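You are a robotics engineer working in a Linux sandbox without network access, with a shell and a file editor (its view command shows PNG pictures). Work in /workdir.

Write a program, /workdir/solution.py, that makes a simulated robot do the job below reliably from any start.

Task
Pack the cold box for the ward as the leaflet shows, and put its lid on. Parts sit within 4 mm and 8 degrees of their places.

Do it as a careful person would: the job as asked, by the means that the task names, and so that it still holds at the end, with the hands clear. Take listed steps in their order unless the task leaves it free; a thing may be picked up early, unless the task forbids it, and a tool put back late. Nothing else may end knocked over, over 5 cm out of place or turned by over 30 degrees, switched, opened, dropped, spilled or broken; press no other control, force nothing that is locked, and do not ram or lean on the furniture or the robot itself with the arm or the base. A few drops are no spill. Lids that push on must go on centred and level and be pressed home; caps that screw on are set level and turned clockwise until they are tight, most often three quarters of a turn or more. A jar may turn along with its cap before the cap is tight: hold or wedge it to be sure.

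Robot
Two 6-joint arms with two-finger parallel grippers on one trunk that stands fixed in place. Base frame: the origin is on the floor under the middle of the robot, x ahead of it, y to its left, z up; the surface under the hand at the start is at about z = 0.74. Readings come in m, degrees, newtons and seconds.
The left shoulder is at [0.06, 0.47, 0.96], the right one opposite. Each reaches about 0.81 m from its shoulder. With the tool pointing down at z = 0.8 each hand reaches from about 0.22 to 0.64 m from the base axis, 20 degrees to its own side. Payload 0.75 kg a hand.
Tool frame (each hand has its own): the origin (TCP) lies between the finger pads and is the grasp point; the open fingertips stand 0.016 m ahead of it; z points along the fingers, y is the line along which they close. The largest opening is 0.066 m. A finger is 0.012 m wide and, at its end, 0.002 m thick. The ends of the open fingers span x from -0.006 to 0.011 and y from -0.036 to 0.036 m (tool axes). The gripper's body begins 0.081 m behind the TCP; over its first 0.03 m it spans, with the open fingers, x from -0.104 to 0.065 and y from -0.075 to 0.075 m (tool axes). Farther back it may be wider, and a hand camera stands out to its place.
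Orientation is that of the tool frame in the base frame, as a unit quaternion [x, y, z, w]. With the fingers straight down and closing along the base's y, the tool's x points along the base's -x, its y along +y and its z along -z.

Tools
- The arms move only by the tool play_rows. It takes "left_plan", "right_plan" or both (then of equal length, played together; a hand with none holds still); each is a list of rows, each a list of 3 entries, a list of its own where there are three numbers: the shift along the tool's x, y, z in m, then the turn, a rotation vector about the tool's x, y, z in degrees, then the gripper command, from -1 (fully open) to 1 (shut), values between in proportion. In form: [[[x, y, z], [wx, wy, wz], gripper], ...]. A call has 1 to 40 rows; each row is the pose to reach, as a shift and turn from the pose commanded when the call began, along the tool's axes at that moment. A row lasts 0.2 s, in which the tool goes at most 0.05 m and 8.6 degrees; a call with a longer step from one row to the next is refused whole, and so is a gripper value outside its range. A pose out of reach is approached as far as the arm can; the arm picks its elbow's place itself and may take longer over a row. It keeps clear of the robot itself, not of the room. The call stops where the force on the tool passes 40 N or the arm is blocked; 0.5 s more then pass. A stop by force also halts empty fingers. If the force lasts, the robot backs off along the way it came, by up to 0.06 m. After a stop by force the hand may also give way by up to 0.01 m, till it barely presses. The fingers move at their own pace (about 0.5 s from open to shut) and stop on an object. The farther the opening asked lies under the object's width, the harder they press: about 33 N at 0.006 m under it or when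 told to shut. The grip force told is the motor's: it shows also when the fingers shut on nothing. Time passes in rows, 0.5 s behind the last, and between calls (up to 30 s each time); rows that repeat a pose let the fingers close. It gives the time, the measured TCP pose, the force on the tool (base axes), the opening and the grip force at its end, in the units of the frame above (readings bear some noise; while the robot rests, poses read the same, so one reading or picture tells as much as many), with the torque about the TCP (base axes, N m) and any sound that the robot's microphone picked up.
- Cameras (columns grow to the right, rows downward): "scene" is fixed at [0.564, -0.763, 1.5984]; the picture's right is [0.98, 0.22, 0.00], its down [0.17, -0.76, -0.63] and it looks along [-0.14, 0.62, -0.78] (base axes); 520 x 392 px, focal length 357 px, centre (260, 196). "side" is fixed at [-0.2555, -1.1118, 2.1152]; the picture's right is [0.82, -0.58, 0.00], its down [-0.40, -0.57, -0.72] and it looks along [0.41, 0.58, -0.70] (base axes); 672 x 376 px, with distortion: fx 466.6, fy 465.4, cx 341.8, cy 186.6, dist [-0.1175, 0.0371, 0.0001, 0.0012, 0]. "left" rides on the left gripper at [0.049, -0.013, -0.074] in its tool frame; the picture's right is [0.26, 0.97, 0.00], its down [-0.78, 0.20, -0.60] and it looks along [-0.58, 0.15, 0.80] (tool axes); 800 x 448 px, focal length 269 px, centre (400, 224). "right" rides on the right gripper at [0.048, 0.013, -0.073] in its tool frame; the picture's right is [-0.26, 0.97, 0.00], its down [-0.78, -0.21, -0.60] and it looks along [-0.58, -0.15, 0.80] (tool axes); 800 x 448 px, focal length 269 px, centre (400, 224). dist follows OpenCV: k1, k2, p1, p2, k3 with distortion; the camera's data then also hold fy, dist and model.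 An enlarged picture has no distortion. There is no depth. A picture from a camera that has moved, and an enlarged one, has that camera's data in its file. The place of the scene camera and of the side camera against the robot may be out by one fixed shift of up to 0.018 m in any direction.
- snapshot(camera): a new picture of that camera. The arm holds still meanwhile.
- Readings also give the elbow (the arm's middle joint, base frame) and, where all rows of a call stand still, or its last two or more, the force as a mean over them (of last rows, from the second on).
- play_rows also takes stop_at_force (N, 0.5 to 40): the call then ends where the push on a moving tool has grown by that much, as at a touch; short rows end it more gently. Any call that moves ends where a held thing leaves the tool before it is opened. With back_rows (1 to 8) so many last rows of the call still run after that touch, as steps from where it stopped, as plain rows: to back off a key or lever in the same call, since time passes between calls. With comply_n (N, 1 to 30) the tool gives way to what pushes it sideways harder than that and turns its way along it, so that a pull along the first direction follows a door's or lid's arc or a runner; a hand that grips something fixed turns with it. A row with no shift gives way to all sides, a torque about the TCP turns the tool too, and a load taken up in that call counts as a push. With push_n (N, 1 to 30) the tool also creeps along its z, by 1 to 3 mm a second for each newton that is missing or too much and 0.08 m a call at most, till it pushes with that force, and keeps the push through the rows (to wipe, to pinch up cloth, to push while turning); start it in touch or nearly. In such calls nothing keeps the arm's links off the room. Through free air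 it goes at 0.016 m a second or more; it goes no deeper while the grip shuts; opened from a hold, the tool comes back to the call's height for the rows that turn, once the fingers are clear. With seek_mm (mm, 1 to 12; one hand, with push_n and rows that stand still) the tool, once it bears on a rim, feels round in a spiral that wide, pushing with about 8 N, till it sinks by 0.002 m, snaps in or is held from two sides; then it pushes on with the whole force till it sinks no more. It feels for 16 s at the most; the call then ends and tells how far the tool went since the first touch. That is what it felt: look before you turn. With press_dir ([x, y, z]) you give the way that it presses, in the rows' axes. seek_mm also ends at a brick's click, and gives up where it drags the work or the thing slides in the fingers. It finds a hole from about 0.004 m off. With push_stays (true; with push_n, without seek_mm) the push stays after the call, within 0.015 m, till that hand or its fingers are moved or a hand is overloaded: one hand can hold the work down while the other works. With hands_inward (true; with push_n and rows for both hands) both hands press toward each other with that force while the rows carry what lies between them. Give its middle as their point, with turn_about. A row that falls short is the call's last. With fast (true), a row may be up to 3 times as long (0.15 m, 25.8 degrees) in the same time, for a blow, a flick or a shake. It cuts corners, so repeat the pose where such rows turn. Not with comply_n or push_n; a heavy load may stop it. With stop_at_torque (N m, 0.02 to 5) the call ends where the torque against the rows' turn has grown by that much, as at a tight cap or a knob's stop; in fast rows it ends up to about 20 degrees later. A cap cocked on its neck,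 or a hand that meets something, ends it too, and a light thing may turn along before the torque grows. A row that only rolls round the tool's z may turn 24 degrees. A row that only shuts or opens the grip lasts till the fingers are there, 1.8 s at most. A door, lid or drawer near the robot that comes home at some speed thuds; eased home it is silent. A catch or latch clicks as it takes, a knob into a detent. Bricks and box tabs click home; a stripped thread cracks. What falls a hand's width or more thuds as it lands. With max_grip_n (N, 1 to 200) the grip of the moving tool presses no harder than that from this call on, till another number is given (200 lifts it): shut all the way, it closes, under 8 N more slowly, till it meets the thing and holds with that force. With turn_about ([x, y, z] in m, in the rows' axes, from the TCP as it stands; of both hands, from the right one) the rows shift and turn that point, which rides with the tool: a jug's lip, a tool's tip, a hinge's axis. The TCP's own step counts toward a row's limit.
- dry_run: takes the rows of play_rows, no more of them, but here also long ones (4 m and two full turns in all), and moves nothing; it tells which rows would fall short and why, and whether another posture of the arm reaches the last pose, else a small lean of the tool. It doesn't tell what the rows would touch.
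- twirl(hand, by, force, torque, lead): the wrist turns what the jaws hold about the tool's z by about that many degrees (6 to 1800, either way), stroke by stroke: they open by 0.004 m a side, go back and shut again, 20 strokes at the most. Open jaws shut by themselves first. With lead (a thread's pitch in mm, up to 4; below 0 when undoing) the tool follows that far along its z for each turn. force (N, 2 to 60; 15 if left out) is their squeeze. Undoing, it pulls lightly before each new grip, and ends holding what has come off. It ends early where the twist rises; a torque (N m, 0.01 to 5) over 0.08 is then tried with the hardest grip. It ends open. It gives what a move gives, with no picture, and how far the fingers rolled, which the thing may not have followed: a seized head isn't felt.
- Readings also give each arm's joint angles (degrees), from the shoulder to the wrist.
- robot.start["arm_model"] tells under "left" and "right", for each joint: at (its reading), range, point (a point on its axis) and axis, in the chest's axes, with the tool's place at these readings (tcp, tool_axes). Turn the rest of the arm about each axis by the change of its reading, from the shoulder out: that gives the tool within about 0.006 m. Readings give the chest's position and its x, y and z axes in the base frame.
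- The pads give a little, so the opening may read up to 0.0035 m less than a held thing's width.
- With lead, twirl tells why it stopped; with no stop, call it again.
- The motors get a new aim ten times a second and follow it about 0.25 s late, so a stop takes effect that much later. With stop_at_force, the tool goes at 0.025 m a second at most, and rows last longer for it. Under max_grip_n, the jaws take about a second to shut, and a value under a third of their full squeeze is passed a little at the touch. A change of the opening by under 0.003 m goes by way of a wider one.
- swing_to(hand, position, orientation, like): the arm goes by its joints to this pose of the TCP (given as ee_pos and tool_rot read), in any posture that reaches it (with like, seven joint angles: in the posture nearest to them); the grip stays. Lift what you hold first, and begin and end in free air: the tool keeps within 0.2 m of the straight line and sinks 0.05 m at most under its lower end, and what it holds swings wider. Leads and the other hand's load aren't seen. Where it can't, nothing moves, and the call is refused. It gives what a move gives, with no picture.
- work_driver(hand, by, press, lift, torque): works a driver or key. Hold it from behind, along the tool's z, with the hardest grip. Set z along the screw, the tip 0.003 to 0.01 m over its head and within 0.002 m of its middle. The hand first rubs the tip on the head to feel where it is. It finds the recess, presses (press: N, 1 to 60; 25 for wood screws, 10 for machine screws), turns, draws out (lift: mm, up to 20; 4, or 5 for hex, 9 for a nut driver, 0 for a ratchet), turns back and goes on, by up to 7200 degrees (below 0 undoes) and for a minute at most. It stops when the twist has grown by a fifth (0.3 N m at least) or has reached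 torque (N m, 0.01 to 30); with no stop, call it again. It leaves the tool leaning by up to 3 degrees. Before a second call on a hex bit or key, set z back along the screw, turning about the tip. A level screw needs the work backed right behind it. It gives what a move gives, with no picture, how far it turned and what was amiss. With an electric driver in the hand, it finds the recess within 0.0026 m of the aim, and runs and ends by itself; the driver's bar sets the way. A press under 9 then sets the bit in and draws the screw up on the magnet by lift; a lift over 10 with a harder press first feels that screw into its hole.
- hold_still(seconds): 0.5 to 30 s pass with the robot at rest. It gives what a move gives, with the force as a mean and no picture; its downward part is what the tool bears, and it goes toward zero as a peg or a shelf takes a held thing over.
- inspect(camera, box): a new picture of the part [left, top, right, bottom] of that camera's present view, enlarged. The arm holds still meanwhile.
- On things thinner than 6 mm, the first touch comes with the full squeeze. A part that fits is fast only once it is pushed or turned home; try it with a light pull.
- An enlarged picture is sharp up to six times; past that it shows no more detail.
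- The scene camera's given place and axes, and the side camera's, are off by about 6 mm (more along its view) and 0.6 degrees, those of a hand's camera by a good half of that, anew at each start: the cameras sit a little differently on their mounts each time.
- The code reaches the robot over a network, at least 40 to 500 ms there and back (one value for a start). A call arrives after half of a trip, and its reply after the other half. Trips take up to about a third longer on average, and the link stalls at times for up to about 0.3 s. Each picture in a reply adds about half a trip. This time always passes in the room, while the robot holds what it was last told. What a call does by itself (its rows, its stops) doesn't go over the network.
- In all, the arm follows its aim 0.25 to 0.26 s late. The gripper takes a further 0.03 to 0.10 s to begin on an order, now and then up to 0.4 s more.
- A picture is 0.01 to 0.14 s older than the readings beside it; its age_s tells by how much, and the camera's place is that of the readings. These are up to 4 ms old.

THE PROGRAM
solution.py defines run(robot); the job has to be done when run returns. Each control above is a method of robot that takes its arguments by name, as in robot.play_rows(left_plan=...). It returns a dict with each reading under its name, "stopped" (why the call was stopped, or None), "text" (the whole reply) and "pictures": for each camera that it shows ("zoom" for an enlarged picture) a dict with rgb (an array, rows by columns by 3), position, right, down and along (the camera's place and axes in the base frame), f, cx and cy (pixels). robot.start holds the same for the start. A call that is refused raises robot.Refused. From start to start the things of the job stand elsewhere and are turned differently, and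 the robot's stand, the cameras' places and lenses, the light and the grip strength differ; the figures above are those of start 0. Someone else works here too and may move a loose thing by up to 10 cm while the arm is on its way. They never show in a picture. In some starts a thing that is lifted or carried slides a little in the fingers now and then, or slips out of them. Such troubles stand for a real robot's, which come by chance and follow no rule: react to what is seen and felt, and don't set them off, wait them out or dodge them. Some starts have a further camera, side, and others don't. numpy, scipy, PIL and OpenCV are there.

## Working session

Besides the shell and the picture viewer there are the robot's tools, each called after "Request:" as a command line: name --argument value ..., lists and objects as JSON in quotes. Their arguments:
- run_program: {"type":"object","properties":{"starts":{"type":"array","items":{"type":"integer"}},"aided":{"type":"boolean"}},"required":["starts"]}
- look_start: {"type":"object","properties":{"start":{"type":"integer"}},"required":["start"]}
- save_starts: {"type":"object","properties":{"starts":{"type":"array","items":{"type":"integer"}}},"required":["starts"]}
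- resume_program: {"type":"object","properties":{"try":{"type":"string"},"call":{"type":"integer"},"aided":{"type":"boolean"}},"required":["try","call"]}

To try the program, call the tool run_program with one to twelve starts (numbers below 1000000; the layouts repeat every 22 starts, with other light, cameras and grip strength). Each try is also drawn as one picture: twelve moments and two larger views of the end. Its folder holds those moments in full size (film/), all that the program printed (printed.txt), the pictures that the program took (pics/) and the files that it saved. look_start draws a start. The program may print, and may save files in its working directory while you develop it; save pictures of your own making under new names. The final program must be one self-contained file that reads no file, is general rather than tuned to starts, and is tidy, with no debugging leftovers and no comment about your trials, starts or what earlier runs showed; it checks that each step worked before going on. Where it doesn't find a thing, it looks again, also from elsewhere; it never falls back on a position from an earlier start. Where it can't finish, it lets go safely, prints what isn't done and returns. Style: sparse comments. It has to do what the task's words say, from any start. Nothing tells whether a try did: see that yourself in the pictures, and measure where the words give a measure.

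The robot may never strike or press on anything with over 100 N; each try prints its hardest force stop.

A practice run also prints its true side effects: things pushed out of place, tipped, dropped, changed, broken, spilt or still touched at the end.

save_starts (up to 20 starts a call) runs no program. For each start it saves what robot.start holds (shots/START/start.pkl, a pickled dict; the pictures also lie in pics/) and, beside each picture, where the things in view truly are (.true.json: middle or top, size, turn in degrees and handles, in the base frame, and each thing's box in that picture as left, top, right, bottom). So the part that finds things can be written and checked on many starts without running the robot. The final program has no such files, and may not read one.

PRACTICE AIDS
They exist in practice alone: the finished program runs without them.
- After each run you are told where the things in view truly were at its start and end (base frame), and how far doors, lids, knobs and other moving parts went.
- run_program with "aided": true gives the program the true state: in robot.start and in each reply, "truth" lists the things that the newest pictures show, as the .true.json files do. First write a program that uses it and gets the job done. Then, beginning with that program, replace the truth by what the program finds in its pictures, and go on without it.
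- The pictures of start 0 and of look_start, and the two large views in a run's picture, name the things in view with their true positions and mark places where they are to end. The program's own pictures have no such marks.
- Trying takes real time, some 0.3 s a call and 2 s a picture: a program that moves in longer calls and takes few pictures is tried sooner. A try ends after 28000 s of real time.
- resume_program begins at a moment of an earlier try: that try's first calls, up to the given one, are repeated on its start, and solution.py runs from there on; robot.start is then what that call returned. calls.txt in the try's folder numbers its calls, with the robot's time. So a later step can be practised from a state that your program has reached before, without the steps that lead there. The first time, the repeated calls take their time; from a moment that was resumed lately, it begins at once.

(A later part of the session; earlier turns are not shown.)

View /workdir/view/a.png

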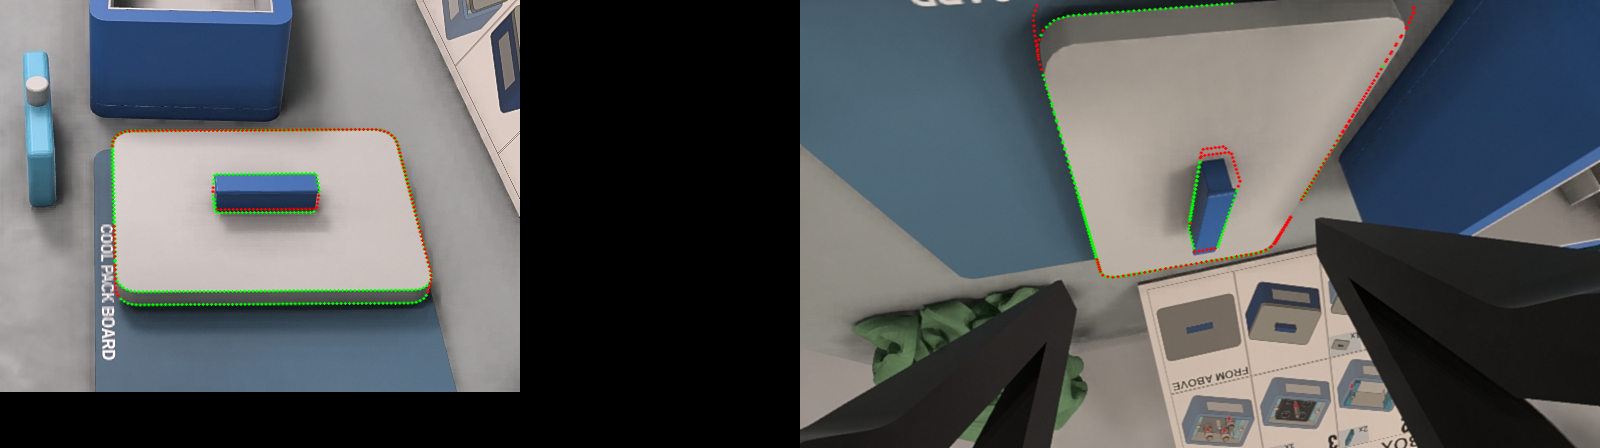

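```bash
cd /workdir; ls; ls src tools exp runs; cat src/a_geom.py
```

```text
exp
pics
runs
shots
solution.py
src
start0
tools
view
exp:
base.py
e1.py
e2.py
e3.py

runs:
003_start5
004_start5
005_start5
006_start11
007_start8
008_start17

src:
a_geom.py
b_vision.py

tools:
chist.py
dbg.py
rect.py
sheet.py
t1.py
t2.py
t3.py
t4.py
t5.py
t6.py
tab.py
"""Packs the cold box as its leaflet shows: cool packs, insert, vials, logger, lid."""
import itertools

import cv2
import numpy as np
from scipy.spatial import ConvexHull
from scipy.spatial.transform import Rotation

TABLE = 0.74
UP = np.array([0.0, 0.0, 1.0])
norm = np.linalg.norm


# ---------------------------------------------------------------- geometry

def pose(p=(0, 0, 0), R=None):
    T = np.eye(4)
    T[:3, 3] = p
    if R is not None:
        T[:3, :3] = R
    return T


def rot(axis, deg):
    c, s = np.cos(np.radians(deg)), np.sin(np.radians(deg))
    i, j = {"x": (1, 2), "y": (2, 0), "z": (0, 1)}[axis]
    T = np.eye(4)
    T[i, i] = T[j, j] = c
    T[j, i], T[i, j] = s, -s
    return T


def at(x, y, z, yaw=0.0):
    return pose((x, y, z)) @ rot("z", yaw)


def inv(T):
    return pose(-T[:3, :3].T @ T[:3, 3], T[:3, :3].T)


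def xf(T, P):
    return np.asarray(P) @ T[:3, :3].T + T[:3, 3]


def expm(w):
    return cv2.Rodrigues(np.asarray(w, float))[0]


def logm(R):
    return Rotation.from_matrix(R).as_rotvec()


def shifted(T, d):
    return pose(T[:3, 3] + d, T[:3, :3])


def raised(T, dz):
    return shifted(T, dz * UP)


def blend(A, B, t):
    return pose(A[:3, 3] + t * (B[:3, 3] - A[:3, 3]), expm(t * logm(B[:3, :3] @ A[:3, :3].T)) @ A[:3, :3])


def gap(A, B):
    """Distance in m and angle in degrees between two poses."""
    return norm(A[:3, 3] - B[:3, 3]), np.degrees(norm(logm(A[:3, :3] @ B[:3, :3].T)))


def yaw_of(T):
    return np.degrees(np.arctan2(T[1, 0] - T[0, 1], T[0, 0] + T[1, 1]))


def tilt_of(T):
    return np.degrees(np.arccos(np.clip(T[2, 2], -1, 1)))


def wrap(deg):
    return (deg + 180) % 360 - 180


def unit(v):
    return v / np.maximum(norm(v, axis=-1, keepdims=True), 1e-12)


def ring(r, z, n=40, x=0.0, y=0.0):
    a = np.arange(n) * 2 * np.pi / n
    return np.stack([x + r * np.cos(a), y + r * np.sin(a), np.full(n, z)], 1)


def rounded(hx, hy, r, z, x=0.0, y=0.0, n=5):
    out = []
    for k, (sx, sy) in enumerate([(1, 1), (-1, 1), (-1, -1), (1, -1)]):
        a = np.radians(90 * k + np.linspace(0, 90, n))
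        out.append(np.stack([x + sx * (hx - r) + r * np.cos(a), y + sy * (hy - r) + r * np.sin(a), np.full(n, z)], 1))
    return np.vstack(out)


def corners(lo, hi):
    return np.array(list(itertools.product(*zip(lo, hi))), float)


def filleted(hx, hy, z0, z1, r, fillet):
    layers = []
    for a in np.radians([0, 30, 60, 90]):
        inset, rise = fillet * (1 - np.sin(a)), fillet * (1 - np.cos(a))
        layers += [rounded(hx - inset, hy - inset, max(r - inset, 1e-5), z) for z in (z0 + rise, z1 - rise)]
    return np.vstack(layers)


def planes(P):
    """Half-spaces n.x + d <= 0 of the convex hull of the points."""
    return np.unique(ConvexHull(P).equations.round(6), axis=0)


def block(lo, hi):
    return planes(corners(lo, hi))


def drum(r, z0, z1):
    return planes(np.vstack([ring(r, z0, 12), ring(r, z1, 12)]))


def moved(T, solids, grow=0.0):
    M = inv(T)
    return [S @ M - [0, 0, 0, grow] for S in solids]


def hidden(eye, P, solids, skip=0.0015):
    """Whether the sight line from the eye to each point passes through a solid."""
    out = np.zeros(len(P), bool)
    D = P - eye
    end = 1 - skip / norm(D, axis=1)
    for S in solids:
        a, b = S[:, :3] @ eye + S[:, 3], D @ S[:, :3].T
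        t = -a / np.where(np.abs(b) < 1e-12, 1e-12, b)
        enter = np.maximum(np.where(b < 0, t, 0).max(1), 0)
        leave = np.minimum(np.where(b >= 0, t, 1).min(1), end)
        out |= enter < leave
    return out
```

```bash
cd /workdir; cat src/b_vision.py
```

```text
# ---------------------------------------------------------------- pictures

# Each colour is a stretch in the plane of log(R/G) and log(B/G), with its width.
COLOURS = {
    "blue": ((-0.12, 0.29), (-0.62, 0.52), 0.065),
    "cyan": ((-0.30, 0.10), (-0.72, 0.22), 0.035),
    "board": ((-0.19, 0.15), (-0.33, 0.21), 0.035),
    "teal": ((-0.33, 0.045), (-1.0, 0.08), 0.035),
    "green": ((-0.18, -0.19), (-0.45, -0.48), 0.06),
    "yellow": ((0.07, -0.45), (0.18, -1.5), 0.09),
    "orange": ((0.27, -0.36), (0.62, -0.9), 0.09),
    "grey": ((-0.02, 0.02), (0.05, -0.04), 0.07),
}
SHADES = {"foam": (0.0, 0.8), "black": (0.0, 0.42), "white": (0.55, 9.0)}


def chroma(rgb):
    L = np.log(rgb + 6.0)
    return L[..., 0] - L[..., 1], L[..., 2] - L[..., 1]


def white_point(rgb):
    """Tint and brightness of the grey surfaces in a picture."""
    x = rgb[::4, ::4].reshape(-1, 3).astype(np.float32)
    c = np.stack(chroma(x), 1)
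    ok = (x.max(1) > 90) & (x.max(1) < 245) & (np.abs(c).max(1) < 0.25)
    if ok.sum() < 50:
        return np.array([0.0, -0.05, 150.0])
    return np.append(np.median(c[ok], 0), np.median(x[ok, 1]))


class View:
    def __init__(self, pic, T=None, white=None, blockers=()):
        self.rgb = np.asarray(pic["rgb"], np.float32)
        self.f, self.c = pic["f"], np.array([pic["cx"], pic["cy"]]) - 0.5
        self.T = camera_pose(pic) if T is None else T
        self.white = white_point(self.rgb) if white is None else white
        self.blockers = list(blockers)
        self.size = np.array(self.rgb.shape[1::-1])
        self.smooth = cv2.GaussianBlur(self.rgb, (0, 0), 0.7)
        self.maps = {}

    @property
    def eye(self):
        return self.T[:3, 3]

    def project(self, P):
        Q = (np.asarray(P) - self.eye) @ self.T[:3, :3]
        return self.c + self.f * Q[..., :2] / np.maximum(Q[..., 2:], 1e-3)

    def depth(self, P):
        return (np.asarray(P) - self.eye) @ self.T[:3, 2]

    def rays(self, uv):
        d = (np.asarray(uv, float) - self.c) / self.f
        return np.concatenate([d, np.ones_like(d[..., :1])], -1) @ self.T[:3, :3].T

    def on_plane(self, uv, z):
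        d = self.rays(uv)
        return self.eye + d * (z - self.eye[2]) / np.minimum(d[..., 2:], -1e-3)

    def inside(self, P, margin=3):
        uv = self.project(P)
        return (self.depth(P) > 0.02) & ((uv > margin) & (uv < self.size - 1 - margin)).all(-1)

    def sees(self, P, others=()):
        return self.inside(P) & ~hidden(self.eye, P, self.blockers + list(others))

    def likeness(self, rgb, name):
        if "|" in name:
            return np.max([self.likeness(rgb, n) for n in name.split("|")], 0)
        u, v = chroma(rgb)
        a, b, width = COLOURS.get(name, COLOURS["grey"])
        u, v, du, dv = u - self.white[0] - a[0], v - self.white[1] - a[1], b[0] - a[0], b[1] - a[1]
        t = np.clip((u * du + v * dv) / (du * du + dv * dv), 0, 1)
        light = rgb.max(-1) / self.white[2]
        if name in SHADES:
            width = width + 3.0 / (rgb[..., 1] + 6)
        p = np.exp(-((u - t * du) ** 2 + (v - t * dv) ** 2) / (2 * width ** 2))
        lo, hi = SHADES.get(name, (0.2, 9.0))
        return p * np.clip((light - lo) / 0.1 + 1, 0, 1) * np.clip((hi - light) / 0.1, 0, 1)

    def colour(self, name):
        if name not in self.maps:
            self.maps[name] = self.likeness(self.smooth, name).astype(np.float32)
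        return self.maps[name]


def camera_pose(pic):
    U, _, V = np.linalg.svd(np.stack([pic["right"], pic["down"], pic["along"]], 1))
    return pose(pic["position"], U @ V)


def sample(image, uv):
    uv = np.asarray(uv, np.float32)
    flat = uv.reshape(-1, uv.shape[-2], 2)
    out = cv2.remap(image, flat, None, cv2.INTER_LINEAR, borderMode=cv2.BORDER_REPLICATE)
    return out.reshape(uv.shape[:-1] + image.shape[2:])


# ---------------------------------------------------------------- fitting shapes to edges

class Edge:
    """The outline of a convex part, or a closed curve on a face (counter-clockwise about its normal)."""

    def __init__(self, points, inner, outer=None, normal=None, line=False, shade=0, weight=1.0, keep=None):
        self.points, self.inner, self.outer = np.asarray(points, float), inner, outer
        self.normal = None if normal is None else np.broadcast_to(np.asarray(normal, float), self.points.shape)
        self.line, self.shade, self.weight, self.keep = line, shade, weight, keep

    def samples(self, view, T, spacing):
        """Points in the part's frame, their pixels and the outward normals in the picture."""
        W = xf(T, self.points)
        uv = view.project(W)
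        if self.normal is None:
            order = cv2.convexHull(uv.astype(np.float32), returnPoints=False).ravel()[::-1]
        else:
            order = np.arange(len(W))
        after = np.roll(order, -1)
        run = np.concatenate([[0], np.cumsum(np.minimum(norm(uv[after] - uv[order], axis=1), 1500))])
        count = int(np.clip(run[-1] / spacing, 12, 220))
        s = (np.arange(count) + 0.5) * run[-1] / count
        k = np.clip(np.searchsorted(run, s) - 1, 0, len(order) - 1)
        t = ((s - run[k]) / np.maximum(run[k + 1] - run[k], 1e-9))[:, None]
        A, B = self.points[order[k]], self.points[after[k]]
        P = A + t * (B - A)
        d = unit(uv[after[k]] - uv[order[k]])
        ok = (view.depth(W[order[k]]) > 0.005) & (view.depth(W[after[k]]) > 0.005)
        if self.normal is not None:
            facing = (unit(view.eye - xf(T, P)) * (self.normal[order[k]] @ T[:3, :3].T)).sum(1)
            ok &= facing > 0.15
        if self.keep:
            ok &= self.keep(P)
        return P[ok], view.project(xf(T, P[ok])), np.stack([-d[ok, 1], d[ok, 0]], 1)


class Shape:
    def __init__(self, edges, solids, centre):
        self.edges, self.solids, self.centre = edges, solids, np.asarray(centre, float)


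def find_steps(view, edge, uv, n, reach):
    """Offset along each normal at which the picture shows this edge, and how clearly."""
    s = np.arange(-reach - 4, reach + 5.0)
    C = sample(view.smooth, uv[:, None] + s[:, None] * n[:, None])
    u, v = chroma(C)
    if edge.line:
        peak = cv2.GaussianBlur((C[..., 0] + C[..., 1]) / 2 - C[..., 2], (0, 0), 1.2, sigmaY=1e-3)[:, 3:-3]
        strength = np.maximum(peak[:, 1:-1], 0)
        score = np.clip(strength / 30, 0, 1) * np.clip((view.white[1] - v[:, 4:-4]) / 0.3, 0, 1)
    else:
        peak = norm(C[:, 4:-2] - C[:, 2:-4], axis=2)
        strength = peak[:, 1:-1]
        like = view.likeness(C, edge.inner)
        score = np.maximum(like[:, 2:-6], like[:, 1:-7])
        if edge.outer:
            score = score * view.likeness(C[:, 7:-1], edge.outer)
        elif not edge.shade:
            score = score * (1 - 0.9 * np.minimum(like[:, 8:], like[:, 6:-2]))
        if edge.shade:
            grey = C.mean(2)
            score = score * np.clip(edge.shade * (grey[:, 2:-6] - grey[:, 6:-2]) / (0.1 * grey[:, 4:-4] + 4), 0, 1)
        else:
            score = score * np.sqrt(np.clip(strength / (0.25 * C[:, 4:-4].mean(2) + 8), 0, 1))
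        if edge.inner in COLOURS:
            strength = strength * np.hypot(u[:, 5:-3] - u[:, 3:-5], v[:, 5:-3] - v[:, 3:-5])
    a, b, c = peak[:, :-2], peak[:, 1:-1], peak[:, 2:]
    score = score * ((b >= a) & (b > c))
    rank = score * np.sqrt(strength) * np.exp(-0.5 * (s[4:-4] / (0.9 * reach)) ** 2)
    i, j = np.arange(len(uv)), rank.argmax(1)
    a, b, c = a[i, j], b[i, j], c[i, j]
    return s[4 + j] + np.clip(0.5 * (a - c) / np.minimum(a - 2 * b + c, -1e-6), -1, 1), score[i, j]


def measure(view, shape, T, reach, others=(), spacing=4):
    """Visible edge points of a shape, where the picture shows them, their normals and weights."""
    solids = moved(T, shape.solids, -0.0006) + list(others)
    out = []
    for edge in shape.edges:
        P, uv, n = edge.samples(view, T, spacing)
        ok = view.sees(xf(T, P), solids)
        if ok.any():
            offset, score = find_steps(view, edge, uv[ok], n[ok], reach)
            out.append((P[ok], uv[ok] + offset[:, None] * n[ok], n[ok], np.where(score > 0.2, edge.weight, 0.0)))
    if not out:
        return np.zeros((0, 3)), np.zeros((0, 2)), np.zeros((0, 2)), np.zeros(0)
    return tuple(np.concatenate(x) for x in zip(*out))


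class Fit:
    def __init__(self, T, count, share, info):
        self.T, self.count, self.share, self.info = T, count, share, info

    def good(self, share=0.5, count=25):
        return self.share >= share and self.count >= count


def spread(shift, height, tilt, yaw):
    """Information matrix of a pose that is known within so many m and degrees."""
    return np.diag(1 / np.array([shift, shift, height, *np.radians([tilt, tilt, yaw])]) ** 2)


def fit(views, shape, T, info, others=(), reaches=(12, 8, 5, 3, 3), prior=None):
    """Pose of a shape that suits its edges in the views and a prior belief."""
    prior = T if prior is None else prior
    count, share, H = 0, 0.0, info
    for reach in reaches:
        found = [(v,) + measure(v, shape, T, reach, others) for v in views]
        for _ in range(4):
            centre = xf(T, shape.centre)
            e = np.concatenate([centre - xf(prior, shape.centre), logm(T[:3, :3] @ prior[:3, :3].T)])
            H, g, count, total = info.copy(), -info @ e, 0, 0
            for view, P, target, n, w in found:
                W = xf(T, P)
                uv = view.project(W)
                r = (n * (target - uv)).sum(1)
                dz = -(n * (uv - view.c)).sum(1, keepdims=True)
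                G = np.hstack([n * view.f, dz]) @ view.T[:3, :3].T / view.depth(W)[:, None]
                J = np.hstack([G, np.cross(W - centre, G)])
                k = w / (1 + (r / (0.3 * reach)) ** 2) ** 2 / (0.5 * reach) ** 2
                H, g = H + (J.T * k) @ J, g + J.T @ (k * r)
                count, total = count + int(((np.abs(r) < 1.3) & (w > 0)).sum()), total + len(r)
            d = np.linalg.solve(H, g)
            R = expm(d[3:]) @ T[:3, :3]
            T = pose(centre + d[:3] - R @ shape.centre, R)
            share = count / max(total, 1)
    return Fit(T, count, share, H - info)
```

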